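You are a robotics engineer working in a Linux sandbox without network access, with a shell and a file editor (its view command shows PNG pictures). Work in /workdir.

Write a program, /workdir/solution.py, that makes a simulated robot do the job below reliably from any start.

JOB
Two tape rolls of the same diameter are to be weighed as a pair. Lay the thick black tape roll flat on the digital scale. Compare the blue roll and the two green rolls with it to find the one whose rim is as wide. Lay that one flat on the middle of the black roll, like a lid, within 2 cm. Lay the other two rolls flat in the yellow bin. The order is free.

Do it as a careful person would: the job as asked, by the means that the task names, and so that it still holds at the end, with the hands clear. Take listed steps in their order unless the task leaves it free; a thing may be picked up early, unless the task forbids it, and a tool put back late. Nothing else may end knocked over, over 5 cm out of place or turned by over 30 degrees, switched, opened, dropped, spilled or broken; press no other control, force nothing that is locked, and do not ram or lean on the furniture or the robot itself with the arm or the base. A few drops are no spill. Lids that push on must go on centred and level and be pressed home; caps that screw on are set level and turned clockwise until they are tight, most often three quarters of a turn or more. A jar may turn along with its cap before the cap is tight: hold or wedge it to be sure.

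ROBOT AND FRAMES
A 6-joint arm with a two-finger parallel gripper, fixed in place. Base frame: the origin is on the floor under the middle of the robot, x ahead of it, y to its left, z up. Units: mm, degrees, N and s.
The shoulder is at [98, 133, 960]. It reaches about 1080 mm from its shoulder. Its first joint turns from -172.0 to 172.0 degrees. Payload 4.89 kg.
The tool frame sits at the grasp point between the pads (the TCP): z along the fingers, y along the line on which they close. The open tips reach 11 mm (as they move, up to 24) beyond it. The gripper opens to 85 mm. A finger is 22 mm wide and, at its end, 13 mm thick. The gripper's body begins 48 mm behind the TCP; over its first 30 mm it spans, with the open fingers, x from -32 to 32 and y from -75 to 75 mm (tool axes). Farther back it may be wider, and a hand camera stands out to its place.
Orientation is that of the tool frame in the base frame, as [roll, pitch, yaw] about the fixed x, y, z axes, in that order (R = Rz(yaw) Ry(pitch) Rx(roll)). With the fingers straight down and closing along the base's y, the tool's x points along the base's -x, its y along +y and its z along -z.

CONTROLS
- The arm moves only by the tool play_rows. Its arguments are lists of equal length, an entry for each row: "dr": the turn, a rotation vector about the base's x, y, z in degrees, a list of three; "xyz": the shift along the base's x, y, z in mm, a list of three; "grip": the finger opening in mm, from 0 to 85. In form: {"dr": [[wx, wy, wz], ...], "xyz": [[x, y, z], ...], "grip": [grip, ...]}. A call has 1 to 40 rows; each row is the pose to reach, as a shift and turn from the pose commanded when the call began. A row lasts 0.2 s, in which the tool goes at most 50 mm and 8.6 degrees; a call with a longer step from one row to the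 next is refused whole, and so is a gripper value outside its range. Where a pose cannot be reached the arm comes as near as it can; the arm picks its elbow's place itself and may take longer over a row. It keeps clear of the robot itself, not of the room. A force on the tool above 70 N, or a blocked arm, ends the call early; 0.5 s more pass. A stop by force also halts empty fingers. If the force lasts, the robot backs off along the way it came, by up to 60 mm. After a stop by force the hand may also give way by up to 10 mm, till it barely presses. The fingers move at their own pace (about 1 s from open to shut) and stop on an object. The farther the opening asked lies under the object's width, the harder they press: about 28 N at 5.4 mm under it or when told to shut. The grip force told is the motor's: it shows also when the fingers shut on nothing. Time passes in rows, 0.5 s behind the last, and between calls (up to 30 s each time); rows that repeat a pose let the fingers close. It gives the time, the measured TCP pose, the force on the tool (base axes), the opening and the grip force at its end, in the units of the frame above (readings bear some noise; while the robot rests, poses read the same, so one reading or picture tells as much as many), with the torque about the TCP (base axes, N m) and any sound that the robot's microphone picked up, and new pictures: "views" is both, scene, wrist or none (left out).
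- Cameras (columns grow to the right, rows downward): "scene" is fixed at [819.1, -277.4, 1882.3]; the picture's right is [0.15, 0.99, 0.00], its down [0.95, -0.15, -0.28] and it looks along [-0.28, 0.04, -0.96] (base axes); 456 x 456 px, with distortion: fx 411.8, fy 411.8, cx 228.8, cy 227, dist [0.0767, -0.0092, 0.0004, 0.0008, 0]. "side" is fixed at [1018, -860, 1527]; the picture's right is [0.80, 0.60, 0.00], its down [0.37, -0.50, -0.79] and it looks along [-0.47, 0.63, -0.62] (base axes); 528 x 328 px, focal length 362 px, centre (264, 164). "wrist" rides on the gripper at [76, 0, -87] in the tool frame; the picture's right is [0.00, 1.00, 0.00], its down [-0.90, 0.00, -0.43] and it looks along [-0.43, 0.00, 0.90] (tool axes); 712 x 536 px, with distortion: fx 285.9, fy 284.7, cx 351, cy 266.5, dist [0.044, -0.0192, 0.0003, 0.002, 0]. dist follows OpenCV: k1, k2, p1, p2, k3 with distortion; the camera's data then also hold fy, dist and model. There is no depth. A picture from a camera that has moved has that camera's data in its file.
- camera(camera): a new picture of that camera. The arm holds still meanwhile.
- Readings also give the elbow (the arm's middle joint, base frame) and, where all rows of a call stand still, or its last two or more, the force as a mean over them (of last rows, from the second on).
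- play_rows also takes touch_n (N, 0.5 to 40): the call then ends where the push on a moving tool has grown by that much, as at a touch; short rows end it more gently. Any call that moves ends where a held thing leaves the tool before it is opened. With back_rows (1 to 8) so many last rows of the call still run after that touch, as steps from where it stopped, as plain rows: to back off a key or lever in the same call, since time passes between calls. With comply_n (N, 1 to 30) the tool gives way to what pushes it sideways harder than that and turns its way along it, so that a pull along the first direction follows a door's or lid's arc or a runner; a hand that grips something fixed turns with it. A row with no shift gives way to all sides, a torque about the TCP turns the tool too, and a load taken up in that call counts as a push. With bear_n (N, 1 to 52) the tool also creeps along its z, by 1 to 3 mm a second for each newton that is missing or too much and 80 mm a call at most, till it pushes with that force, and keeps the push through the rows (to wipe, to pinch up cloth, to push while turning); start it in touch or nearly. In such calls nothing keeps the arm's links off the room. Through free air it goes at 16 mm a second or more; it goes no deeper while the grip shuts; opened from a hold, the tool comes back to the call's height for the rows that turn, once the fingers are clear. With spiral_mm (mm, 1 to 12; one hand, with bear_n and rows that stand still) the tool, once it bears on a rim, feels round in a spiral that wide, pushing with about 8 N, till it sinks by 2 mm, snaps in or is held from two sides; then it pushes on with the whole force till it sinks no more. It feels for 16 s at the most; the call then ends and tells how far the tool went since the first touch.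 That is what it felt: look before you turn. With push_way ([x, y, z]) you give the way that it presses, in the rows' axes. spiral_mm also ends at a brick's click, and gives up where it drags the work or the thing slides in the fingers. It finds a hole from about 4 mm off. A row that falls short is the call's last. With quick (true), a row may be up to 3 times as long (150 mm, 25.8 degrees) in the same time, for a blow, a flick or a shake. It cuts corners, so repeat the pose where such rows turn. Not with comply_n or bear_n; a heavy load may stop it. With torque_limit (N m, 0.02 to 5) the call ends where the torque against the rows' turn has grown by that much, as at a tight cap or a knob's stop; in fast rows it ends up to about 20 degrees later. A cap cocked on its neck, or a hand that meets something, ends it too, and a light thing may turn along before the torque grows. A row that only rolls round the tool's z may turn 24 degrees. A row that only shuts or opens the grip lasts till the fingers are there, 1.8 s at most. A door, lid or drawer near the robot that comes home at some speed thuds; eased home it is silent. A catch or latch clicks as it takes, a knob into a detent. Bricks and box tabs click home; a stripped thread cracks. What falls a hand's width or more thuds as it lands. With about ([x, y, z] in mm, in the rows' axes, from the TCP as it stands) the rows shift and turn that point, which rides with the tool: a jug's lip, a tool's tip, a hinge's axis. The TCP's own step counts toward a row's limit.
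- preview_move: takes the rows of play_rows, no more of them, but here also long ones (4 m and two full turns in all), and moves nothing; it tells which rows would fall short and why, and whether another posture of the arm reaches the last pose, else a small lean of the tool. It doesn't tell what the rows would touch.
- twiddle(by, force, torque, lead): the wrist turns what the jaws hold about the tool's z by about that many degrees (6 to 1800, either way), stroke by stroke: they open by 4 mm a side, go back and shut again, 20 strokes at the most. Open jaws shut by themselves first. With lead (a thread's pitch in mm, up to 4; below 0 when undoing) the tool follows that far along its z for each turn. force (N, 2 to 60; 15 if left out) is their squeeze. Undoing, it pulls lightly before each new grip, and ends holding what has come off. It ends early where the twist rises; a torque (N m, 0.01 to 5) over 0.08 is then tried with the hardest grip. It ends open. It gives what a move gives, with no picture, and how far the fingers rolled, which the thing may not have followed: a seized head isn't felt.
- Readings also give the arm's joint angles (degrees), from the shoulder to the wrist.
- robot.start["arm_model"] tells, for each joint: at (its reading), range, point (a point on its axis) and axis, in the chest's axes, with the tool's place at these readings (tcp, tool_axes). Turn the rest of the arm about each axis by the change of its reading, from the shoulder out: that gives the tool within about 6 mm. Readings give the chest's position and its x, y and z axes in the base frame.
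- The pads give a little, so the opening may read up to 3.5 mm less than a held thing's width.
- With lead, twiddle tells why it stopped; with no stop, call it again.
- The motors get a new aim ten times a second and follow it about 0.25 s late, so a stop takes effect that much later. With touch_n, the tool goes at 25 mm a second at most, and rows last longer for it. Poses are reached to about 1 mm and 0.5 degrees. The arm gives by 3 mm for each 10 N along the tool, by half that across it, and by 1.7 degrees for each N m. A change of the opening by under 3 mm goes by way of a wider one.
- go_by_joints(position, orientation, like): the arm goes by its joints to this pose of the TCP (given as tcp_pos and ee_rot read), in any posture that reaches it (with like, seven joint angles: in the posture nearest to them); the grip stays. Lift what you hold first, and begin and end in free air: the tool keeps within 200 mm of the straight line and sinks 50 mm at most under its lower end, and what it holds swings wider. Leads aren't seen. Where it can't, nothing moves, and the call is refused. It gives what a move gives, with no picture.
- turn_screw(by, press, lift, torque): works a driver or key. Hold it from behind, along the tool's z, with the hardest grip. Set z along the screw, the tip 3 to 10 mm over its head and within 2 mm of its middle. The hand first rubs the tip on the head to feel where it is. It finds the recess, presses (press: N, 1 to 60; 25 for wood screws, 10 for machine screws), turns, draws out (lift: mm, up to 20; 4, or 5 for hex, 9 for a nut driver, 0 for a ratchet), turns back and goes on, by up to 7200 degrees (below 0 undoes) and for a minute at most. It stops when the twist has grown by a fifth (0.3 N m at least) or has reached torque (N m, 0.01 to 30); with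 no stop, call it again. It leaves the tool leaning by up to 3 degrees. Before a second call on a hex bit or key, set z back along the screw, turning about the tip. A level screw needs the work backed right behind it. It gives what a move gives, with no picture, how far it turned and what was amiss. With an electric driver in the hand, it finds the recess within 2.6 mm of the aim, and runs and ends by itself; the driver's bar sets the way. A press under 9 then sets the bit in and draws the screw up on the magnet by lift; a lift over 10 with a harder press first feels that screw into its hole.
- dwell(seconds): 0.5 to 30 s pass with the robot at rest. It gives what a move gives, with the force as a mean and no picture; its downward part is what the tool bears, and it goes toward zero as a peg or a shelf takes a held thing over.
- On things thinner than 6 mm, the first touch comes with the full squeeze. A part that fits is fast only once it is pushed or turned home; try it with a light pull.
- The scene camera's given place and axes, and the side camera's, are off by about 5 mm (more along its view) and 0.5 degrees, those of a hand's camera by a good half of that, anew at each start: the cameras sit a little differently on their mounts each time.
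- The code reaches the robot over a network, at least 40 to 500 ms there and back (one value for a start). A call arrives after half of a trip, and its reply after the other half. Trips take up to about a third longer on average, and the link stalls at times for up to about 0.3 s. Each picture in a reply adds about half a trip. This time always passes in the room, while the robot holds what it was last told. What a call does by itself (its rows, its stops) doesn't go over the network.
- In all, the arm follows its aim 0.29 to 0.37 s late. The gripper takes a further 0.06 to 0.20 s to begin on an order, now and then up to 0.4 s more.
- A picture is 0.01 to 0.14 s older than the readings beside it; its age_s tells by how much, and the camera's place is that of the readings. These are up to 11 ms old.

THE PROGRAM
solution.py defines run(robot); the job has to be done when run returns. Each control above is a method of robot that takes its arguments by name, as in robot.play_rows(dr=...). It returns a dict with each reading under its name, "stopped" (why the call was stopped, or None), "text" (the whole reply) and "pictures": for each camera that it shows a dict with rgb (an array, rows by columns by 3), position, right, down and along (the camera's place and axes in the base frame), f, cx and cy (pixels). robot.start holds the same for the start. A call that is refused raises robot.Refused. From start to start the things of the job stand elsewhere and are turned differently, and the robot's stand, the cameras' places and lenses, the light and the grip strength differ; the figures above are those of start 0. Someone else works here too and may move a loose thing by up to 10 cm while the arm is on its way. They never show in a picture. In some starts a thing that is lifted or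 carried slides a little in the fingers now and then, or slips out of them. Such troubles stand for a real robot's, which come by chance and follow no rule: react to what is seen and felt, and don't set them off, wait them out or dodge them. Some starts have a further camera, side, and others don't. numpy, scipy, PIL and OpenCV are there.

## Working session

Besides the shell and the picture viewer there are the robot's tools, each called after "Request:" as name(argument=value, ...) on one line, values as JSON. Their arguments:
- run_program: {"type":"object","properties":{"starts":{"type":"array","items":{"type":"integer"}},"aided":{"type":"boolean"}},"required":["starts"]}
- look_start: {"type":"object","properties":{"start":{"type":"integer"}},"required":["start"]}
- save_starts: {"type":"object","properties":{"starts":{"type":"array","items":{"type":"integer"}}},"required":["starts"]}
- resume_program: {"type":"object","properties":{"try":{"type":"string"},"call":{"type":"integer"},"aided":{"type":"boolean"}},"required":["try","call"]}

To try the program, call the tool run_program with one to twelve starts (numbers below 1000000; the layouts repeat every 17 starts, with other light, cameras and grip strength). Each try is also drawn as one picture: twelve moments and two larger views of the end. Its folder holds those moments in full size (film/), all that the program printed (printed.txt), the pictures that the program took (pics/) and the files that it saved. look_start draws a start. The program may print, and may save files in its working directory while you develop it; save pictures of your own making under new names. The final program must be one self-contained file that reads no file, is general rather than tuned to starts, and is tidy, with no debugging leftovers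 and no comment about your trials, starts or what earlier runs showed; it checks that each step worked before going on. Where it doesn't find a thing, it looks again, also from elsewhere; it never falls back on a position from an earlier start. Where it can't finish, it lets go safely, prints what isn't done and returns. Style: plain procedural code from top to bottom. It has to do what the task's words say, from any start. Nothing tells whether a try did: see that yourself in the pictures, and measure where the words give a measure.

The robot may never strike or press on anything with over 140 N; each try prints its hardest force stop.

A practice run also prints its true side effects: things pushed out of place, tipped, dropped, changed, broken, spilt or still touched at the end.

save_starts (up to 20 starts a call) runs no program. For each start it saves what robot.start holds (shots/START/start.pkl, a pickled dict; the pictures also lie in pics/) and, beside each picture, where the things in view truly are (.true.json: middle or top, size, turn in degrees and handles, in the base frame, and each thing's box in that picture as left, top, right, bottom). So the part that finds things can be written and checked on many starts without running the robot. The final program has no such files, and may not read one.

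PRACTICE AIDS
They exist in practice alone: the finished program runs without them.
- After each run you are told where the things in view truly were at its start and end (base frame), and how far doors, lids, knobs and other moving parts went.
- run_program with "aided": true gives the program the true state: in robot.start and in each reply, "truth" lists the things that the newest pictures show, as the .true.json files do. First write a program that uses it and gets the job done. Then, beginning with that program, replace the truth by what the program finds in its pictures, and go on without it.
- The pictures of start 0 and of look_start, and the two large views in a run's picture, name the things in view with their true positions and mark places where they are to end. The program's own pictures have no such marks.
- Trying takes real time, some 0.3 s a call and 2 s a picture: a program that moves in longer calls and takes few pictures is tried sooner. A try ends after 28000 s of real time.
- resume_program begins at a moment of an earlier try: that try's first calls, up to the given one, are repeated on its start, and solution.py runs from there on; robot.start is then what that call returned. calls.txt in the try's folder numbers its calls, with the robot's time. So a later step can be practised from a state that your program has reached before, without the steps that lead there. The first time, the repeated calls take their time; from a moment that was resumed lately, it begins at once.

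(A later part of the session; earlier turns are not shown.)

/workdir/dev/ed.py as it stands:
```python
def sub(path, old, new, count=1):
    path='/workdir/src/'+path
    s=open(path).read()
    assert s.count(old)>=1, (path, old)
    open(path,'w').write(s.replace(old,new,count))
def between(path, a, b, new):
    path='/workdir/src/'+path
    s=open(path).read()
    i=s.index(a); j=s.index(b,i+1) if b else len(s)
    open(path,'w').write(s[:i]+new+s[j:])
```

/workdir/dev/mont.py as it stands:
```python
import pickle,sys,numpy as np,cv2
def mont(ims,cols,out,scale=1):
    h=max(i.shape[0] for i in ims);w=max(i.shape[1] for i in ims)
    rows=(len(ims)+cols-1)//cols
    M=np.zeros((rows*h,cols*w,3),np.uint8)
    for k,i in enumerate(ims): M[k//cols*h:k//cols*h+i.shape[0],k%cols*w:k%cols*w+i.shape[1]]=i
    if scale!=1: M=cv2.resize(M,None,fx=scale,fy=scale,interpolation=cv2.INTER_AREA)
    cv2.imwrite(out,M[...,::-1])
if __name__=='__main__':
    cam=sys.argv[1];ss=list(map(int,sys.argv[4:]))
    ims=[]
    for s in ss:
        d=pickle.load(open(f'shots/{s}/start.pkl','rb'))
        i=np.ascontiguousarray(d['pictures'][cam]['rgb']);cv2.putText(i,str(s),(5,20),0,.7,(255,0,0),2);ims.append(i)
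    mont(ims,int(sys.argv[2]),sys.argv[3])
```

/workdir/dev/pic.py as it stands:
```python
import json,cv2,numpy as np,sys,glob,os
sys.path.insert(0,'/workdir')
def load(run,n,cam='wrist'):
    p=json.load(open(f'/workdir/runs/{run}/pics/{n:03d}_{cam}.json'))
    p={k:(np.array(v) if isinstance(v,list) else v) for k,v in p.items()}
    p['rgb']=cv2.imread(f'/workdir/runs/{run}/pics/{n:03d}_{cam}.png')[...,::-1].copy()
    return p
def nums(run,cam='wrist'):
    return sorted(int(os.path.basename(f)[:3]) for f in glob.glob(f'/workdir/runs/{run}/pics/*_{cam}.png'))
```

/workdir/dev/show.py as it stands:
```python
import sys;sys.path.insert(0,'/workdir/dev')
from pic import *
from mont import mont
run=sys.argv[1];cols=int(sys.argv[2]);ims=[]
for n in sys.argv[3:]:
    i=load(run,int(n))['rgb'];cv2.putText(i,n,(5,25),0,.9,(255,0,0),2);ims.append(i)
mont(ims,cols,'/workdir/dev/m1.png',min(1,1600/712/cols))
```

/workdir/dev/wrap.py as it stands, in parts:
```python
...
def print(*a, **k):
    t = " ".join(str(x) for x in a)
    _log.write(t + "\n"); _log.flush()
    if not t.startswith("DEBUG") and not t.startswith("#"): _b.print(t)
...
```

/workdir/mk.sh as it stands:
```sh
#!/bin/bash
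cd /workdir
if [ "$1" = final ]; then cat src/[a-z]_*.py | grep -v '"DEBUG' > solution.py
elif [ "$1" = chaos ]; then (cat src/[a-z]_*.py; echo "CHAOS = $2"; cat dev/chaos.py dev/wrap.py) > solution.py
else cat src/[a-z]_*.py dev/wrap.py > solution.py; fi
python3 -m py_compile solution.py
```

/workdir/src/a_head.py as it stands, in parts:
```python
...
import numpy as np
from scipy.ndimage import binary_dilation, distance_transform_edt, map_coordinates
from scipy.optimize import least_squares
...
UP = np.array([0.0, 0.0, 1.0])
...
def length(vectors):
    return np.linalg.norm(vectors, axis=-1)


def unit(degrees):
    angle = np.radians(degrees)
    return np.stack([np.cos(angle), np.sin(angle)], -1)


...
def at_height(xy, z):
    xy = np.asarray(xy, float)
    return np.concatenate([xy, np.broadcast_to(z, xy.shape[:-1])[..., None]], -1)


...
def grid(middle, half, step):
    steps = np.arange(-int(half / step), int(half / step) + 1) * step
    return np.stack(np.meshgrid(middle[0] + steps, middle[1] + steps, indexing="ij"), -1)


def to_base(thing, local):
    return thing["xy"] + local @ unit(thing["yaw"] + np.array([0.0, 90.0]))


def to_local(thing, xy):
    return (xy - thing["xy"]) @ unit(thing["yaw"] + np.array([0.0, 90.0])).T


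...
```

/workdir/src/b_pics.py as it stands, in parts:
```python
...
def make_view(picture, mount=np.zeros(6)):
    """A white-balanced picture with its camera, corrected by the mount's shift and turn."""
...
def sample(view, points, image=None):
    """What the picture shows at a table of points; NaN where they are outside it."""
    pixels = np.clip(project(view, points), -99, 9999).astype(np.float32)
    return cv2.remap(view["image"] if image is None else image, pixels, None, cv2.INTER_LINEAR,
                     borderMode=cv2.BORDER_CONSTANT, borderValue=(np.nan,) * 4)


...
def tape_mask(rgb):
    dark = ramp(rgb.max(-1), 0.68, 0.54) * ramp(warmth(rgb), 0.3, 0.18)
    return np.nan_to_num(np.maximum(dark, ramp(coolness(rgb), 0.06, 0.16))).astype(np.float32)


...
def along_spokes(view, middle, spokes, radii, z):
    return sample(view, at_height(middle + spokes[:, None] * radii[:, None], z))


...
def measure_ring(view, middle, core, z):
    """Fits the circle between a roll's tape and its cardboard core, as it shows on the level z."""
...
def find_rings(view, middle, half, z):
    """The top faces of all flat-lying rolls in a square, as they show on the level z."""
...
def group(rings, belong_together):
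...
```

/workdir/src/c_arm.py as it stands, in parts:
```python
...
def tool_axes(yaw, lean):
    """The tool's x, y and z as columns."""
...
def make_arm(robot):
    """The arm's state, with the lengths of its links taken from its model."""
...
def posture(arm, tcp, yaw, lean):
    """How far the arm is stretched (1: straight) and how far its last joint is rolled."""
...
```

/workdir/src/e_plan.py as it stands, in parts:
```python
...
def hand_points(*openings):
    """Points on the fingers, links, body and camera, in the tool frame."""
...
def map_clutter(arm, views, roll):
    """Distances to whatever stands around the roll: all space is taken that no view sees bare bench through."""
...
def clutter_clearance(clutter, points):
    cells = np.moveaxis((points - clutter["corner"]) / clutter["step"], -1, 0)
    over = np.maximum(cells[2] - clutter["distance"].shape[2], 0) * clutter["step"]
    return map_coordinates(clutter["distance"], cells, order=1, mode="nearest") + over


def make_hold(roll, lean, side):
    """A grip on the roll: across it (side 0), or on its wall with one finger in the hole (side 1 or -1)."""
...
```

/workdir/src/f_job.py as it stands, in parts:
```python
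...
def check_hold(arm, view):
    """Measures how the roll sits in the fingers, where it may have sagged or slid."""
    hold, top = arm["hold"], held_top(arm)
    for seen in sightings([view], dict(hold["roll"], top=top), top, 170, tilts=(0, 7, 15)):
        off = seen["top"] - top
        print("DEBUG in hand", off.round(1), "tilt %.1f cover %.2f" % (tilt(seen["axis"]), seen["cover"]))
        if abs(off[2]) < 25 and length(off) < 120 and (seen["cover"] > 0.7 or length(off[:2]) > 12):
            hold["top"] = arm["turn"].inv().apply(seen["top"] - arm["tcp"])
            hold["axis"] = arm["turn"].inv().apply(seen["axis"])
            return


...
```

```bash
cd /workdir && for s in 009_start137 009_start120 009_start125; do grep -A16 "DEBUG grip blue" runs/$s/log.txt | grep -v "truth\|camera" | cut -c1-135 | sed -n '4,13p'; echo; done; for d in runs/00[89]_start*; do echo -n "${d##*start}:"; grep -A22 'DEBUG grip blue' $d/log.txt | sed 's/[][()]/ /g' | awk '/DEBUG grip/{y=$8} /DEBUG width/{w=$3} /in hand/{if(!n++) printf " yaw %s w %s dz %s |", y,w,$6}'; done; python3 dev/show.py 009_start134 1 42 2>&1 | tail -1; ls runs/009_start134/pics | grep wrist.png | tr '\n' ' '
```

```text
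# 51 t130 7 rows g37 touch [735.5, -95.8, 932.5] w 37.6 F [0.2, 0.0, -0.2] M [-0.05, 0.01, 0.01]  
DEBUG hover [array([ 0.9,  1.1, -0.5])]
# 53 t134 13 rows g37 touch [736.0, -95.3, 879.6] w 37.6 F [0.8, 0.0, 0.9] M [0.0, -0.04, 0.0]  
DEBUG at grip [-0.8 -0.7  1.4]
# 54 t136 3 rows g0  [736.0, -95.2, 879.7] w 19.6 F [-0.6, -0.1, 0.1] M [-0.06, 0.03, 0.0]  
DEBUG width 19.6 19.0
# 55 t139 9 rows g0  [736.3, -95.9, 1012.4] w 20.0 F [0.0, -0.1, -1.0] M [-0.05, -0.01, 0.02]  
# 56 t145 27 rows g0  [420.7, -456.0, 1013.6] w 19.5 F [-0.3, -0.5, 0.1] M [-0.06, 0.03, -0.01]  
DEBUG in hand [  1.6   1.6 -14.6] tilt 2.1 cover 0.64
DEBUG goal [array([0.2, 0.8, 0.2])]

# 51 t154 7 rows g37 touch [736.0, -96.4, 930.8] w 36.5 F [-0.4, 0.2, 1.2] M [-0.02, 0.01, 0.02]  
DEBUG hover [array([ 1.2,  0.7, -1. ])]
# 53 t158 13 rows g37 touch [738.5, -95.3, 877.2] w 36.5 F [0.1, -0.2, -0.4] M [0.0, 0.01, 0.01]  
DEBUG at grip [0.6 0.3 0.7]
# 54 t161 3 rows g0  [738.5, -95.3, 877.3] w 19.2 F [-0.4, -0.4, -0.3] M [-0.03, 0.06, -0.06]  
DEBUG width 19.2 18.7
# 55 t164 9 rows g0  [738.3, -95.6, 1010.8] w 19.2 F [0.6, 0.3, -1.3] M [-0.03, 0.0, -0.04]  
# 56 t170 27 rows g0  [420.1, -457.7, 1012.6] w 19.2 F [-1.1, -0.7, -0.9] M [-0.05, 0.0, 0.0]  
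DEBUG in hand [ 2.2  0.4 -9.3] tilt 0.4 cover 0.78
DEBUG goal [array([ 0.3, -0. ,  0. ])]

# 51 t126 7 rows g37 touch [782.8, -47.5, 932.6] w 37.3 F [-0.3, 0.2, -0.4] M [-0.01, -0.03, -0.01]  
DEBUG hover [array([ 0.7,  1.1, -0.3])]
# 53 t129 13 rows g37 touch [781.2, -45.6, 877.3] w 37.3 F [0.0, -0.8, 0.3] M [-0.03, -0.01, 0.01]  
DEBUG at grip [-1.4  0.7 -0.5]
# 54 t131 3 rows g0  [781.2, -45.6, 877.6] w 19.4 F [0.2, -0.5, 0.7] M [-0.02, -0.1, -0.03]  
DEBUG width 19.4 19.2
# 55 t134 9 rows g0  [782.3, -46.2, 1012.9] w 19.4 F [0.5, 0.2, -0.8] M [-0.06, 0.02, 0.01]  
# 56 t140 27 rows g0  [489.6, -436.1, 1012.7] w 19.4 F [0.3, -0.2, -1.7] M [-0.04, 0.03, 0.0]  
DEBUG in hand [1.1 1.4 0.3] tilt 0.5 cover 0.76
DEBUG goal [array([1.1, 0.9, 0.1])]

104: yaw 200 w 16.7 dz -0.2 |105: yaw 250 w 19.4 dz -1.9 |107: yaw 190 w 20.0 dz -6.3 |109: yaw 195 w 19.2 dz 0. |110: yaw 190 w 19.2 dz -9.5 |111: yaw 180 w 19.2 dz -4.8 |112: yaw 190 w 19.3 dz -0.6 |114: yaw 185 w 18.5 dz -2.3 |115: yaw 190 w 16.8 dz 0.8 |116: yaw 190 w 17.2 dz -3.5 |117: yaw 160 w 19.4 dz -0.3 |118: yaw 195 w 19.2 dz 0.6 |119: yaw 200 w 18.6 dz -0.4 |120: yaw 185 w 19.2 dz -9.3 |123: yaw 190 w 17.6 dz 0.6 |125: yaw 195 w 19.4 dz 0.3 |130: yaw 190 w 18.5 dz -14.9 |134: yaw 160 w 19.3 dz 1. |136: yaw 195 w 17.9 dz 0.6 |137: yaw 185 w 19.6 dz -14.6 |140: yaw 190 w 18.8 dz -1. |142: yaw 190 w 18.5 dz 0.4 |147:151: yaw 165 w 19.1 dz -5.5 |FileNotFoundError: [Errno 2] No such file or directory: '/workdir/runs/009_start134/pics/042_wrist.json'
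000_wrist.png 005_wrist.png 008_wrist.png 011_wrist.png 014_wrist.png 016_wrist.png 019_wrist.png 021_wrist.png 024_wrist.png 026_wrist.png 029_wrist.png 031_wrist.png 034_wrist.png 038_wrist.png 045_wrist.png 055_wrist.png 058_wrist.png 060_wrist.png 062_wrist.png 065_wrist.png 067_wrist.png 069_wrist.png 073_wrist.png 080_wrist.png 090_wrist.png 092_wrist.png 094_wrist.png 097_wrist.png 100_wrist.png 107_wrist.png 118_wrist.png 121_wrist.png 123_wrist.png 125_wrist.png 129_wrist.png 135_wrist.png 144_wrist.png 146_wrist.png 148_wrist.png 151_wrist.png 
```

```bash
cd /workdir && sed -n '54,62p' runs/009_start137/calls.txt | cut -c1-200; cat > solution.py <<'EOF'
import numpy as np
def run(robot):
    def show(tag, o):
        p = robot.camera(camera="wrist")
        t = [x for x in p["truth"] if x["name"] == "masking tape"]
        c = t[0].get("centre", t[0].get("middle")) if t else None
        print(tag, "t%.0f" % o["clock"], "w", o["grip_width"], "f", o["grasp_force"], "dz", c and round(c[2] - o["tcp_pos"][2], 1), o["stopped"] or "")
    def go(v, n):
        s = np.linspace(0, 1, n + 1)[1:]; s = np.r_[s * s * (3 - 2 * s), 1]
        return robot.play_rows(dr=[[0, 0, 0]] * len(s), xyz=(s[:, None] * np.array(v)).tolist(), grip=[0.0] * len(s))
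    show("start", robot.start)
    show("lift", go([0, 0, 133], 8))
    for k in range(4):
        show("carry", go([-60, -70, 0], 6))
    show("dwell", robot.dwell(seconds=10))
EOF
```

```text
54 136.4 s play_rows
55 139.0 s play_rows
56 145.3 s play_rows
57 145.4 s camera
58 151.5 s play_rows
59 155.0 s play_rows
60 156.8 s play_rows
61 159.0 s play_rows
62 159.2 s camera
```

Request:
resume_program(try="009_start137", call=54, aided=true)

```text
start 137: the program ran to its end; ended at 159 s after 13 calls; force stops 0; side effects: masking tape is still touched; masking tape doesn't lie flat; picture: runs/010_start137/film.png
truly, at the start (base frame, mm): duct tape middle [625.0, -205.0, 874.0], turned -134.0 degrees; digital scale pan top [345.0, -444.0, 868.0], turned -135.0 degrees; masking tape middle [732.0, -50.0, 862.0], turned -55.0 degrees; insulating tape middle [743.0, -290.0, 859.0], turned 82.0 degrees; done bin top [482.0, -655.0, 854.0], turned -153.0 degrees; insulating tape middle [821.0, -528.0, 859.0], turned -101.0 degrees
truly, at the end (base frame, mm): duct tape middle [345.0, -445.0, 892.0], turned -139.0 degrees; digital scale pan top [345.0, -444.0, 868.0], turned -135.0 degrees; masking tape middle [494.0, -332.0, 973.0], turned -54.0 degrees; insulating tape middle [743.0, -290.0, 859.0], turned 82.0 degrees; done bin top [482.0, -655.0, 854.0], turned -153.0 degrees; insulating tape middle [821.0, -528.0, 859.0], turned -101.0 degrees; digital scale middle [333.0, -431.0, 859.0], turned -135.0 degrees; pre-inked stamp middle [686.0, -360.0, 889.0], turned -135.0 degrees; date stamp middle [725.0, -456.0, 891.0], turned -135.0 degrees; finished parts bin middle [482.0, -655.0, 905.0], turned -153.0 degrees; marker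 plate middle [665.0, -587.0, 851.0], turned -43.0 degrees; marker plate middle [718.0, -534.0, 851.0], turned -49.0 degrees; marker plate middle [693.0, -615.0, 851.0], turned -40.0 degrees; marker plate middle [746.0, -562.0, 851.0], turned -46.0 degrees
truly, parts that move: heater's switch turns from 0 (shut) to 90 (open) degrees: 0 at the start, 0 to 0 on the way, 0 at the end; printer lid turns from 0 (shut) to 88 (open) degrees: -0 at the start, -0 to -0 on the way, -0 at the end; PRINT key slides from 0 (shut) to 3 (open) mm: -0 at the start, -0 to -0 on the way, -0 at the end; printer's switch turns from 0 (shut) to 90 (open) degrees: 0 at the start, 0 to 0 on the way, 0 at the end; digital scale tare button slides from 0 (shut) to 2 (open) mm: -0 at the start, -0 to -0 on the way, -0 at the end
start t135 w 19.7 f 36.0 dz -16.4 
lift t138 w 21.0 f 36.1 dz -39.3 
carry t140 w 21.0 f 36.7 dz -39.2 
carry t143 w 21.0 f 37.2 dz -38.7 
carry t145 w 21.0 f 37.0 dz -38.8 
carry t148 w 21.0 f 36.6 dz -38.6 
dwell t159 w 21.0 f 36.9 dz -38.3
```

```bash
cd /workdir && cat > solution.py <<'EOF'
import numpy as np
def run(robot):
    def show(tag, o):
        p = robot.camera(camera="wrist")
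        t = [x for x in p["truth"] if x["name"] == "masking tape"]
        c = t[0].get("centre", t[0].get("middle")) if t else None
        print(tag, "z", o["tcp_pos"][2], "w", o["grip_width"], "F", o["wrist_force"][2], "dz", c and round(c[2] - o["tcp_pos"][2], 1), t[0].get("tilt"), o["stopped"] or "")
    def go(v, n):
        s = np.linspace(0, 1, n + 1)[1:]; s = np.r_[s * s * (3 - 2 * s), 1]
        return robot.play_rows(dr=[[0, 0, 0]] * len(s), xyz=(s[:, None] * np.array(v)).tolist(), grip=[0.0] * len(s))
    for dz in (3, 4, 6, 10, 15, 25, 30, 40):
        show("lift", go([0, 0, dz], 4))
    show("carry", go([-200, -200, 0], 20))
EOF
```

```text
(no output)
```

Request:
resume_program(try="009_start137", call=54, aided=true)

```text
start 137: the program ran to its end; ended at 157 s after 18 calls; force stops 0; side effects: masking tape is still touched; picture: runs/011_start137/film.png
truly, at the start (base frame, mm): duct tape middle [625.0, -205.0, 874.0], turned -134.0 degrees; digital scale pan top [345.0, -444.0, 868.0], turned -135.0 degrees; masking tape middle [732.0, -50.0, 862.0], turned -55.0 degrees; insulating tape middle [743.0, -290.0, 859.0], turned 82.0 degrees; done bin top [482.0, -655.0, 854.0], turned -153.0 degrees; insulating tape middle [821.0, -528.0, 859.0], turned -101.0 degrees
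truly, at the end (base frame, mm): duct tape middle [345.0, -445.0, 892.0], turned -139.0 degrees; masking tape middle [534.0, -250.0, 991.0], turned -60.0 degrees; insulating tape middle [743.0, -290.0, 859.0], turned 82.0 degrees; done bin top [482.0, -655.0, 854.0], turned -153.0 degrees; insulating tape middle [821.0, -528.0, 859.0], turned -101.0 degrees; pre-inked stamp middle [686.0, -360.0, 889.0], turned -135.0 degrees; date stamp middle [725.0, -456.0, 891.0], turned -135.0 degrees; digital scale middle [333.0, -431.0, 859.0], turned -135.0 degrees; marker plate middle [718.0, -534.0, 851.0], turned -49.0 degrees; digital scale tare button middle [233.0, -409.0, 869.0], slid to -0.0 (shut 0.0, open 2.0); marker plate middle [665.0, -587.0, 851.0], turned -43.0 degrees; marker plate middle [746.0, -562.0, 851.0], turned -46.0 degrees; finished parts bin middle [482.0, -655.0, 905.0], turned -153.0 degrees; marker plate middle [693.0, -615.0, 851.0], turned -40.0 degrees; earth lead middle [871.0, -142.0, 853.0]; earth lead middle [906.0, -177.0, 853.0]
truly, parts that move: digital scale tare button slides from 0 (shut) to 2 (open) mm: -0 at the start, -0 to -0 on the way, -0 at the end
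lift z 882.9 w 19.7 F -0.8 dz -19.9 0 
lift z 886.7 w 19.7 F -1.6 dz -20.7 0 
lift z 892.5 w 19.7 F -1.2 dz -20.5 0 
lift z 901.9 w 19.7 F -0.7 dz -20.9 0 
lift z 916.7 w 19.7 F -1.3 dz -20.7 0 
lift z 942.6 w 19.7 F -1.2 dz -20.6 0 
lift z 972.4 w 19.7 F -0.8 dz -20.4 0 
lift z 1013.3 w 19.7 F -0.9 dz -20.3 0 
carry z 1013.3 w 19.2 F -0.9 dz -22.3 0
```

```bash
cd /workdir && for s in 008_start105 009_start147; do grep -A18 "DEBUG grip blue" runs/$s/log.txt | grep -v "truth\|camera" | cut -c1-175 | grep -A3 "DEBUG width" | head -4; grep "located blue" runs/$s/log.txt | head -2; echo; done; cat > solution.py <<'EOF'
import numpy as np
def run(robot):
    p = robot.camera(camera="wrist")
    t = [x for x in p["truth"] if x["name"] == "masking tape"]
    c = t[0].get("centre", t[0].get("middle"))
    print("z", robot.start["tcp_pos"][2], "w", robot.start["grip_width"], "dz", round(c[2] - robot.start["tcp_pos"][2], 1), t[0].get("tilt"))
EOF
```

```text
DEBUG width 19.1 18.8
# 55 t139 9 rows g0  [761.4, -161.0, 1013.0] w 19.1 F [0.1, 1.0, -0.5] M [-0.02, -0.01, -0.01]  
# 56 t142 24 rows g0  [640.6, -275.3, 1013.5] w 0.2 F [0.1, 0.2, -0.4] M [0.0, 0.01, 0.01] stopped in row 12: the held thing left the tool; the commanded pose is now the measu
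Setback: the blue roll slipped out of the fingers.
DEBUG located blue [ 745.4 -119.9  874.2] tilt 0.3 cover 1.00
DEBUG located blue [ 697.4 -163.8  874.6] tilt 0.3 cover 1.00

DEBUG width 18.6 19.1
# 55 t135 9 rows g0  [818.1, -34.8, 1014.6] w 18.6 F [-0.2, -0.2, -1.0] M [-0.04, -0.03, 0.01]  
# 56 t140 29 rows g0  [566.1, -348.2, 1013.2] w 0.1 F [0.2, -0.5, -0.7] M [0.1, 0.01, 0.01] stopped in row 21: the held thing left the tool; the commanded pose is now the meas
Setback: the blue roll slipped out of the fingers.
DEBUG located blue [808.9  11.2 876.8] tilt 0.5 cover 1.00
DEBUG located blue [ 627.5 -217.9  876.6] tilt 0.5 cover 1.00
```

Request:
resume_program(try="008_start105", call=55, aided=true)

```text
start 105: the program ran to its end; ended at 137 s after 1 calls; force stops 0; side effects: masking tape is still touched; picture: runs/012_start105/film.png
truly, at the start (base frame, mm): duct tape middle [461.0, -294.0, 874.0], turned -167.0 degrees; digital scale pan top [381.0, -479.0, 868.0], turned -135.0 degrees; masking tape middle [745.0, -119.0, 862.0], turned -103.0 degrees; insulating tape middle [655.0, -560.0, 859.0], turned 175.0 degrees; done bin top [565.0, -688.0, 854.0], turned -131.0 degrees; insulating tape middle [745.0, -292.0, 859.0], turned 41.0 degrees
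truly, at the end (base frame, mm): duct tape middle [381.0, -478.0, 892.0], turned -164.0 degrees; digital scale pan top [381.0, -479.0, 868.0], turned -135.0 degrees; masking tape middle [745.0, -118.0, 998.0], turned -106.0 degrees; insulating tape middle [655.0, -560.0, 859.0], turned 175.0 degrees; done bin top [565.0, -688.0, 854.0], turned -131.0 degrees; insulating tape middle [745.0, -292.0, 859.0], turned 41.0 degrees; earth lead middle [906.0, -177.0, 853.0]; earth lead middle [942.0, -213.0, 853.0]; pre-inked stamp middle [721.0, -396.0, 889.0], turned -135.0 degrees; earth lead lug middle [988.0, -94.0, 855.0], turned -135.0 degrees; earth lead middle [977.0, -248.0, 853.0]; earth lead lug middle [1023.0, -129.0, 855.0], turned -135.0 degrees; earth lead lug middle [1059.0, -164.0, 855.0], turned -135.0 degrees; nut driver middle [969.0, -374.0, 865.0], turned 45.0 degrees; date stamp middle [760.0, -491.0, 891.0], turned -135.0 degrees; cross screwdriver middle [1004.0, -410.0, 865.0], turned 45.0 degrees
truly, parts that move: printer lid turns from 0 (shut) to 88 (open) degrees: -0 at the start, -0 to -0 on the way, -0 at the end; digital scale tare button slides from 0 (shut) to 2 (open) mm: -0 at the start, -0 to -0 on the way, -0 at the end; PRINT key slides from 0 (shut) to 3 (open) mm: -0 at the start, -0 to -0 on the way, -0 at the end; printer's switch turns from 0 (shut) to 90 (open) degrees: 0 at the start, 0 to 0 on the way, 0 at the end
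z 1012.9 w 19.3 dz -14.9 0
```

Request:
resume_program(try="009_start147", call=55, aided=true)

```text
start 147: the program ran to its end; ended at 135 s after 1 calls; force stops 0; side effects: masking tape is still touched; picture: runs/013_start147/film.png
truly, at the start (base frame, mm): duct tape middle [509.0, -226.0, 874.0], turned 142.0 degrees; digital scale pan top [416.0, -444.0, 868.0], turned -135.0 degrees; masking tape middle [810.0, 11.0, 862.0], turned 1.0 degrees; insulating tape middle [869.0, -481.0, 859.0], turned -37.0 degrees; done bin top [542.0, -599.0, 854.0], turned 136.0 degrees; insulating tape middle [797.0, -275.0, 859.0], turned -142.0 degrees; digital scale tare button middle [304.0, -409.0, 869.0], slid to -0.0 (shut 0.0, open 2.0); digital scale middle [403.0, -431.0, 859.0], turned -135.0 degrees; finished parts bin middle [542.0, -599.0, 905.0], turned 136.0 degrees
truly, at the end (base frame, mm): duct tape middle [415.0, -446.0, 892.0], turned 138.0 degrees; digital scale pan top [416.0, -444.0, 868.0], turned -135.0 degrees; masking tape middle [810.0, 11.0, 999.0], turned 1.0 degrees; insulating tape middle [869.0, -481.0, 859.0], turned -37.0 degrees; done bin top [542.0, -599.0, 854.0], turned 136.0 degrees; insulating tape middle [797.0, -275.0, 859.0], turned -142.0 degrees; earth lead middle [942.0, -142.0, 853.0]; earth lead lug middle [1023.0, -58.0, 855.0], turned -135.0 degrees; earth lead middle [977.0, -177.0, 853.0]; earth lead lug middle [1059.0, -94.0, 855.0], turned -135.0 degrees; earth lead middle [1012.0, -213.0, 853.0]; earth lead lug middle [1094.0, -129.0, 855.0], turned -135.0 degrees; pre-inked stamp middle [757.0, -360.0, 889.0], turned -135.0 degrees; nut driver middle [1004.0, -339.0, 865.0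], turned 45.0 degrees; steel parts dish middle [1199.0, -95.0, 871.0], turned -45.0 degrees; cross screwdriver middle [1040.0, -374.0, 865.0], turned 45.0 degrees
truly, parts that move: digital scale tare button slides from 0 (shut) to 2 (open) mm: -0 at the start, -0 to -0 on the way, -0 at the end; PRINT key slides from 0 (shut) to 3 (open) mm: -0 at the start, -0 to -0 on the way, -0 at the end; printer's switch turns from 0 (shut) to 90 (open) degrees: 0 at the start, 0 to 0 on the way, 0 at the end; printer lid turns from 0 (shut) to 88 (open) degrees: -0 at the start, -0 to -0 on the way, -0 at the end
z 1014.0 w 18.3 dz -15.0 0
```

```bash
cd /workdir && cat > /tmp/e3.py <<'EOF'
import sys; sys.path.insert(0,'/workdir/dev')
from ed import *
sub('f_job.py','''        if abs(off[2]) < 25 and length(off) < 120 and (seen["cover"] > 0.7 or length(off[:2]) > 12):''','''        if abs(off[2]) < 30 and length(off) < 120:''')
EOF
python3 /tmp/e3.py; ./mk.sh; grep -n "camera" runs/009_start147/calls.txt | sed -n '18,30p' | tr '\n' ' '; ls runs/009_start147/pics | grep wrist.png | tr '\n' ' ' | cut -c200-420; echo; grep -n "camera\|in hand\|DEBUG goal\|DEBUG grip" runs/009_start147/log.txt | cut -c1-60 | sed -n '24,40p'
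```

```text
46:46 108.9 s camera 48:48 111.5 s camera 52:52 126.9 s camera 58:58 142.4 s camera 60:60 145.0 s camera 62:62 147.7 s camera 64:64 151.2 s camera 66:66 153.9 s camera 68:68 156.5 s camera 71:71 165.2 s camera 76:76 177.3 s camera 84:84 196.4 s camera 86:86 200.8 s camera _wrist.png 055_wrist.png 058_wrist.png 060_wrist.png 062_wrist.png 068_wrist.png 075_wrist.png 078_wrist.png 080_wrist.png 083_wrist.png 085_wrist.png 087_wrist.png 091_wrist.png 097_wrist.png 107_wrist.png 109_wrist.png 

67:# 52 camera {'camera': 'wrist'}
77:# 58 camera {'camera': 'wrist'}
79:# 60 camera {'camera': 'wrist'}
81:# 62 camera {'camera': 'wrist'}
84:# 64 camera {'camera': 'wrist'}
86:# 66 camera {'camera': 'wrist'}
88:# 68 camera {'camera': 'wrist'}
90:DEBUG grip blue hold lean 0 yaw 200 lean 0 room 21.0
93:# 71 camera {'camera': 'wrist'}
101:# 76 camera {'camera': 'wrist'}
102:DEBUG goal [array([0.6, 0.1, 0.3])]
111:# 84 camera {'camera': 'wrist'}
114:# 86 camera {'camera': 'wrist'}
116:# 88 camera {'camera': 'wrist'}
118:# 90 camera {'camera': 'wrist'}
120:DEBUG grip green hold lean 14 yaw 260 lean 14 room 22.0
123:# 93 camera {'camera': 'wrist'}
```

```bash
cd /workdir && cat > dev/t11.py <<'EOF'
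import sys;sys.path.insert(0,'/workdir/dev')
from pic import *
from mont import mont
ims=[]
for run,n in (('009_start134',45),('009_start147',97),('006_start4',74),('009_start130',182)):
    i=load(run,n)['rgb'];cv2.putText(i,run+' %d'%n,(5,25),0,.9,(255,0,0),2);ims.append(i)
mont(ims,2,'/workdir/dev/m1.png',0.9)
EOF
python3 dev/t11.py
```

```text
(no output)
```

View /workdir/dev/m1.png

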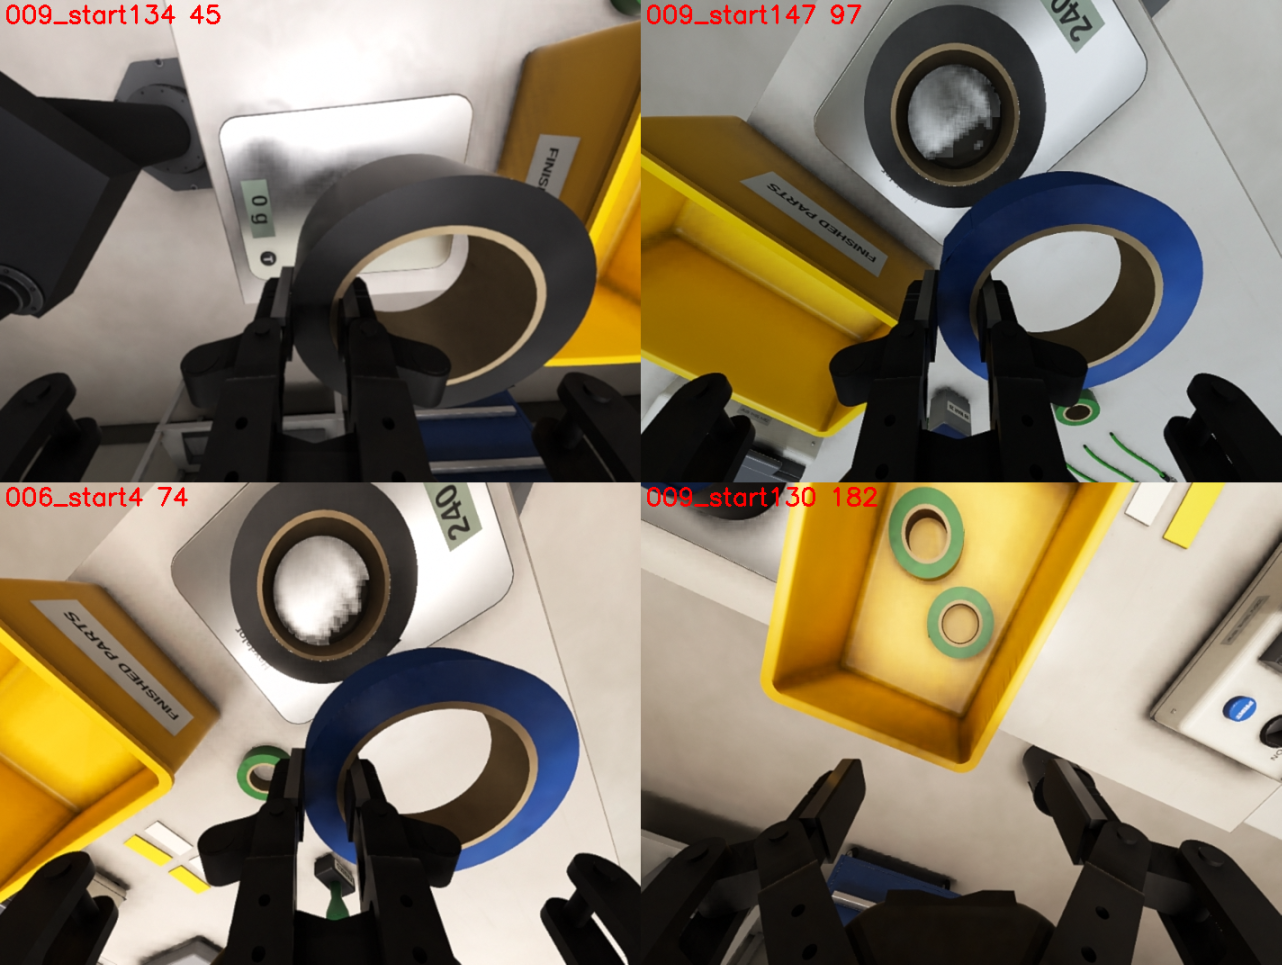

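```bash
cd /workdir && cat > dev/t12.py <<'EOF'
import sys;sys.path.insert(0,'/workdir/dev')
from pic import *
import solution as S, warnings
warnings.simplefilter('ignore')
p=load('009_start134',55); v=S.make_view(p)
print(S.find_rings(v,np.array([345,-444.]),130,916.) and 'found')
cells=S.grid((345,-444),100,0.5)
rgb=S.sample(v,S.at_height(cells,916.))
m=S.tape_mask(rgb)
out=np.hstack([np.nan_to_num(rgb)*200,np.repeat(m[...,None],3,2)*255]).clip(0,255).astype(np.uint8)
out=np.hstack([out,cv2.resize(p['rgb'],(533,401))])
cv2.imwrite('dev/m1.png',out[...,::-1])
r=S.measure_ring(v,np.array([345,-444.]),41.,916.); print(r and (r['cover'],r['colour']))
sp=S.unit(np.arange(0,360,30.))
print(S.along_spokes(v,np.array([345,-444.]),sp,np.array([39.6,47,52]),916.).mean(-1).round(2).T)
EOF
python3 dev/t12.py
```

```text
[]
None
[[0.78 0.43 0.36 0.39 0.63 0.9  0.9  0.81 0.72 0.81 0.91 0.95]
 [0.69 0.64 0.66 0.64 0.6  0.51 0.47 0.43 0.48 0.53 0.58 0.65]
 [0.7  0.63 0.65 0.63 0.6  0.49 0.44 0.4  0.45 0.52 0.57 0.65]]
```

View /workdir/dev/m1.png

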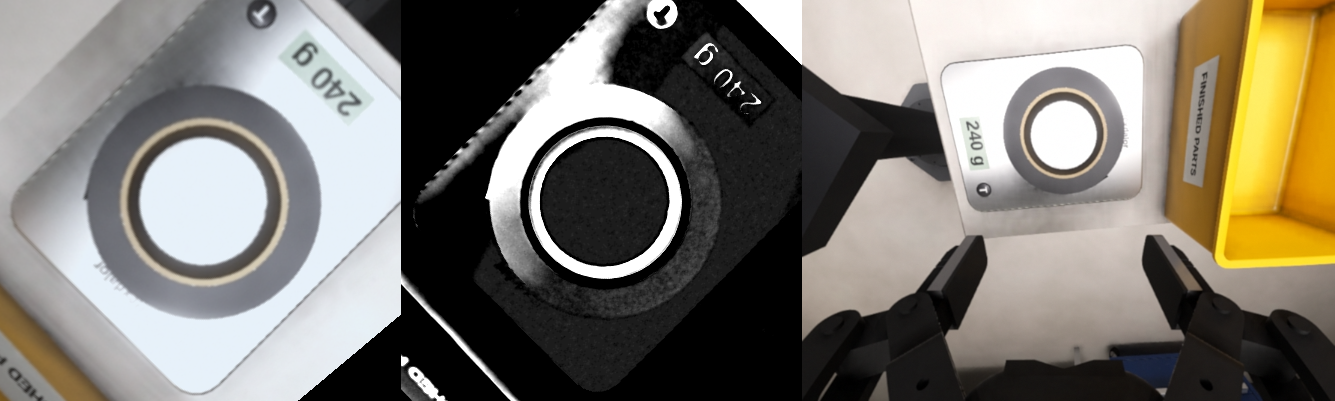

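```bash
cd /workdir && python3 - <<'EOF'
import json,glob
for f in sorted(glob.glob('shots/11/pics/*.true.json')+glob.glob('shots/11/*.true.json'))[:1]:
    d=json.load(open(f)); d=d if isinstance(d,list) else d.get('things',d)
    for t in d:
        c=t.get('centre',t.get('top',t.get('middle')))
        if c and abs(c[0]-869)<200 and abs(c[1]+482)<200: print({k:v for k,v in t.items() if k not in('box',)})
EOF
sed -n 1,40p dev/t9.py; grep -B12 -A3 "room -2.9" runs/009_start130/log.txt | grep "located\|camera" | cut -c1-90
```

```text
{'name': 'insulating tape', 'centre': [869.0, -481.0, 859.0], 'size': [62.0, 62.0, 19.0], 'yaw': -37.0, 'tilt': 0, 'foot_top_z': [850.0, 869.0]}
import sys;sys.path.insert(0,'dev')
from pic import *
from mont import mont
import solution as S, warnings
from solution import *
print=__builtins__.print
warnings.simplefilter('ignore')
run=sys.argv[1];mount=np.array(eval(sys.argv[2]));ns=eval(sys.argv[3]);top=eval(sys.argv[4]);yaw,lean=eval(sys.argv[5])
ims=[]
ps=[load(run,n) for n in ns]
vs=[make_view(p,mount) for p in ps]
roll={'top':np.array(top),'rim':30.7,'core':20.6,'height':19}
c=map_clutter({'bench':top[2]-19},vs[:3],roll)
h=c['taken'].sum(-1)*4
im=cv2.resize(cv2.applyColorMap(np.clip(h*1.8,0,255).astype(np.uint8),cv2.COLORMAP_TURBO)[...,::-1],(525,525),interpolation=cv2.INTER_NEAREST).copy()
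hold=make_hold(roll,lean,0);ax=tool_axes(yaw,lean);P=roll['top']-ax@hold['top']+hand_points(hold['width'],hold['approach'])@ax.T
d=clutter_clearance(c,P)
for p,dd in zip(P,d):
    cv2.circle(im,tuple(((p[:2]-top[:2])*1.75+262).astype(int)[::-1].tolist()),1 if dd>3 else 3,(255,255,255) if dd>3 else (255,0,255),-1)
print(P[d<3].round(),d[d<3].round(1))
ims.append(im)
for v in vs:
    ims.append((np.clip(np.nan_to_num(sample(v,at_height(grid(top,150,1/1.75),850.))),0,1)*255).astype(np.uint8))
mont(ims,3,'dev/m1.png')
# 121 camera {'camera': 'wrist'}
# 123 camera {'camera': 'wrist'}
# 125 camera {'camera': 'wrist'}
DEBUG located green [ 868.7 -481.1  867.6] tilt 0.5 cover 1.00
# 127 camera {'camera': 'wrist'}
# 129 camera {'camera': 'wrist'}
# 132 camera {'camera': 'wrist'}
```

```bash
cd /workdir && python3 - <<'EOF'
import json,glob,sys,itertools
import numpy as np
sys.path.insert(0,'.')
import solution as S
seen={}
for f in glob.glob('shots/*/**/*.true.json',recursive=True)+glob.glob('runs/00[3-7]*/pics/*.true.json'):
    d=json.load(open(f)); d=d if isinstance(d,list) else d.get('things',d)
    for t in d:
        if any(k in t['name'] for k in('stamp','driver')): seen.setdefault(t['name'],{k:v for k,v in t.items() if k!='box'})
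for v in seen.values(): print(v)
EOF
grep -h "truth" runs/006_start11/log.txt | head -1 | cut -c1-50; ls runs/006_start11/ runs/006_start11/pics | head -12
```

```text
{'name': 'pre-inked stamp', 'centre': [651.0, -325.0, 889.0], 'size': [62.0, 30.0, 78.0], 'yaw': -135.0, 'tilt': 0, 'foot_top_z': [850.0, 928.0]}
{'name': 'date stamp', 'centre': [690.0, -420.0, 891.0], 'size': [58.0, 38.0, 82.0], 'yaw': -135.0, 'tilt': 0, 'foot_top_z': [850.0, 932.0]}
#   truth [('duct', [509.0, -226.0, 874.0], 0), ('
runs/006_start11/:
calls.txt
film
film.png
log.txt
pics
printed.txt
solution.py

runs/006_start11/pics:
000_scene.json
000_scene.png
```

```bash
cd /workdir && python3 - <<'EOF'
import sys
import numpy as np
sys.path.insert(0,'.')
import solution as S
from solution import *
import builtins; print=builtins.print
stamps=[({'xy':np.array([757.,-360]),'yaw':-135.},np.array([31,15.]),928),({'xy':np.array([795.,-456]),'yaw':-135.},np.array([29,19.]),932)]
roll={'top':np.array([869.,-481.5,869]),'rim':31.,'core':20.6,'height':19}
def clear(P):
    out=[]
    for th,h,z in stamps:
        q=np.c_[np.abs(to_local(th,P[:,:2]))-h,P[:,2]-z]
        out.append((length(np.maximum(q,0))+np.minimum(q.max(1),0)).min())
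    return min(out)
ys=np.arange(-80,41,10)
print('yaw ',ys)
for lean in (8,14,20,24,34):
    hold=make_hold(roll,lean,0)
    print(lean,[round(float(clear(roll['top']-tool_axes(y,lean)@hold['top']+hand_points(hold['width'],hold['approach'])@tool_axes(y,lean).T)),1) for y in ys])
EOF
ls runs/009_start130/pics | grep wrist.png | tail -14 | tr '\n' ' '; python3 dev/show.py 009_start130 3 149 151 153 155 157 160
```

```text
yaw  [-80 -70 -60 -50 -40 -30 -20 -10   0  10  20  30  40]
8 [-13.0, -5.0, 0.3, 6.2, 10.0, 11.0, 7.7, 4.5, 2.1, -3.7, -3.7, -5.9, -14.1]
14 [-16.0, -9.3, -6.3, -0.6, 3.3, 4.6, 1.5, 0.4, -2.7, -7.8, -7.2, -11.2, -15.1]
20 [-18.9, -12.9, -11.9, -6.9, -2.0, -1.6, -4.2, -3.2, -7.2, -12.0, -9.9, -16.6, -15.0]
24 [-18.4, -15.3, -15.3, -10.8, -5.9, -5.4, -6.8, -5.4, -10.0, -15.3, -11.5, -18.3, -15.0]
34 [-18.5, -18.7, -17.7, -18.7, -14.8, -14.8, -14.8, -14.8, -16.0, -17.6, -16.6, -18.9, -15.6]
132_wrist.png 138_wrist.png 149_wrist.png 151_wrist.png 153_wrist.png 155_wrist.png 157_wrist.png 160_wrist.png 163_wrist.png 169_wrist.png 178_wrist.png 180_wrist.png 182_wrist.png 185_wrist.png 
```

View /workdir/dev/m1.png

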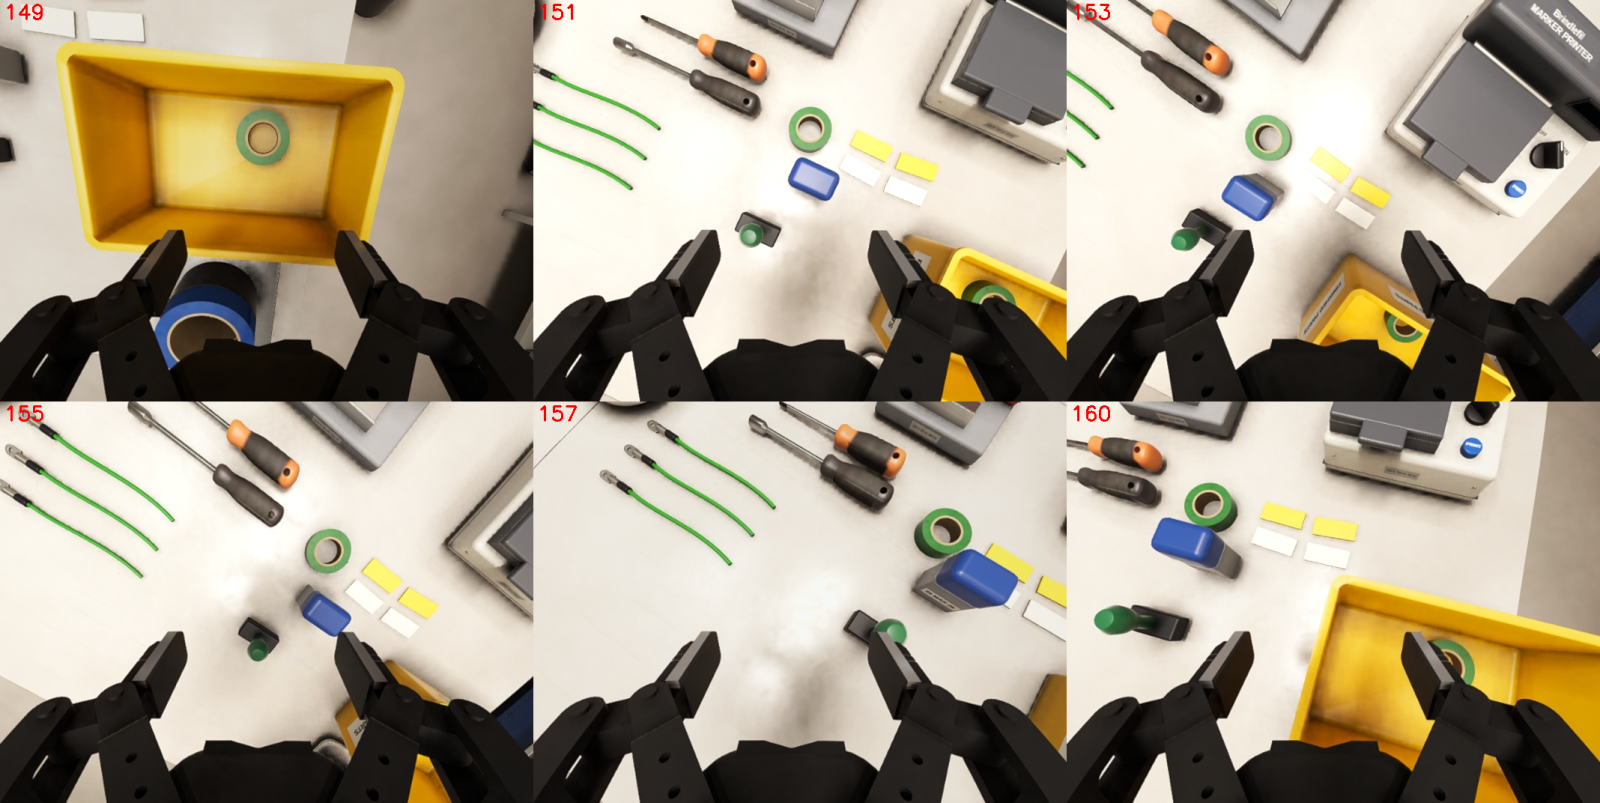

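Request:
save_starts(starts=[130,147])

```text
shots/130: start.pkl, pics/000_scene.true.json, pics/000_wrist.true.json, pics/000_side.true.json
shots/147: start.pkl, pics/000_scene.true.json, pics/000_wrist.true.json, pics/000_side.true.json
```

```bash
cd /workdir && cat > dev/t13.py <<'EOF'
import sys,pickle,re,types;sys.path.insert(0,'/workdir/dev')
from pic import *
from mont import mont
import solution as S, warnings, builtins
from solution import *
print=builtins.print
warnings.simplefilter('ignore')
def setup(run,start):
    arm=make_arm(types.SimpleNamespace(start=pickle.load(open(f'/workdir/shots/{start}/start.pkl','rb'))))
    log=open(f'/workdir/runs/{run}/log.txt').read()
    arm['mount']=np.array(re.search(r'mount \[(.*?)\]',log).group(1).split(),float)
    arm['bench']=float(re.search(r'DEBUG bin \{.*\} (\S+)',log).group(1))
    return arm,log
def pics_before(run,log,pattern,k):
    """the last k wrist pictures before the first log line that matches"""
    n=log[:log.index(pattern)].count("camera {'camera': 'wrist'}")
    return nums(run)[1:][n-k:n]
if __name__=='__main__':
  for run,start,pat,top in (('009_start130',130,'room -2.9',[868.7,-481.1,867.6]),('009_start147',147,'room -2.3',[868.5,-481.1,871.5])):
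    arm,log=setup(run,start)
    ns=pics_before(run,log,pat,5); print(ns,arm['bench'])
    vs=[make_view(load(run,n),arm['mount']) for n in ns]
    roll={'top':np.array(top),'rim':30.7,'core':20.6,'height':top[2]-arm['bench']}
    c=map_clutter(arm,vs,roll)
    ys=np.arange(-70.,21,10); print('yaw',ys)
    for lean in (5,8,11,14,17):
        hold=make_hold(roll,lean,0); ax=tool_axes(ys,lean); pl=roll['top']-ax@hold['top']
        P=pl[:,None]+hand_points(hold['width'],hold['approach'])@ax.transpose(0,2,1)
        print(lean,clutter_clearance(c,P).min(1).round(1),posture(arm,pl+70*UP,ys,lean)[0].round(3)[::3])
    h=(c['distance']<0).sum(-1)*4
    im=cv2.resize(cv2.applyColorMap(np.clip(h*1.8,0,255).astype(np.uint8),cv2.COLORMAP_TURBO)[...,::-1],(525,525),interpolation=cv2.INTER_NEAREST).copy()
    th={'xy':np.array([795.,-456]),'yaw':-135.}
    q=to_base(th,np.array([[29,19],[-29,19],[-29,-19],[29,-19.]]))
    cv2.polylines(im,[((q-top[:2])*1.75+262).astype(np.int32)[:,::-1].copy()],True,(255,255,255))
    hold=make_hold(roll,14,0);ax=tool_axes(-30.,14);P=roll['top']-ax@hold['top']+hand_points(hold['width'],hold['approach'])@ax.T
    d=clutter_clearance(c,P)
    for p,dd in zip(P,d): cv2.circle(im,tuple(((p[:2]-top[:2])*1.75+262).astype(int)[::-1].tolist()),1 if dd>0 else 3,(255,255,255) if dd>0 else (255,0,255),-1)
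    globals().setdefault('ims',[]).append(im); print(P[d<-2].round()[:6].tolist())
  mont(ims,2,'/workdir/dev/m1.png')
EOF
sleep 20; python3 dev/t13.py
```

```text
[151, 153, 155, 157, 160] 849.4572906844433
yaw [-70. -60. -50. -40. -30. -20. -10.   0.  10.  20.]
5 [-1.4  5.1  8.5  7.7  8.8  9.2  7.8  6.1 -1.8 -2.6] [1.031 1.025 1.027 1.036]
8 [-3.6  2.1  5.7  3.3  4.   4.5  3.   3.7 -3.1 -3.5] [1.018 1.008 1.011 1.025]
11 [-6.  -1.8  3.2 -0.8 -1.5 -0.  -2.3  1.2 -4.8 -4.2] [1.005 0.992 0.995 1.015]
14 [-8.1 -4.8  0.2 -3.2 -4.9 -4.5 -5.7 -2.4 -7.2 -6. ] [0.992 0.976 0.98  1.004]
17 [ -9.6  -8.1  -3.   -4.6  -8.   -8.1  -7.1  -5.3 -10.4  -7.1] [0.98  0.96  0.964 0.994]
[[799.0, -451.0, 940.0], [795.0, -458.0, 940.0]]
[136, 138, 140, 142, 145] 850.5092376048094
yaw [-70. -60. -50. -40. -30. -20. -10.   0.  10.  20.]
5 [-2.2  3.   8.6  6.7  8.2  0.3 -0.8  0.2 -1.6 -2.9] [1.031 1.025 1.027 1.036]
8 [-4.   0.4  5.9  2.2  3.9  1.2  0.4  0.  -3.  -4.6] [1.018 1.009 1.011 1.025]
11 [-6.3 -2.6  3.3 -3.2 -1.3 -2.6 -2.6  1.1 -5.5 -6.1] [1.005 0.992 0.996 1.015]
14 [-9.1 -4.8  0.5 -4.8 -5.8 -5.1 -6.6 -2.3 -8.5 -7.4] [0.993 0.976 0.98  1.005]
17 [-10.4  -7.7  -2.8  -6.9 -10.4  -8.9  -9.4  -5.9 -11.5  -8.3] [0.98  0.96  0.965 0.994]
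[[804.0, -444.0, 941.0], [800.0, -451.0, 941.0], [795.0, -458.0, 941.0], [804.0, -444.0, 941.0]]
```

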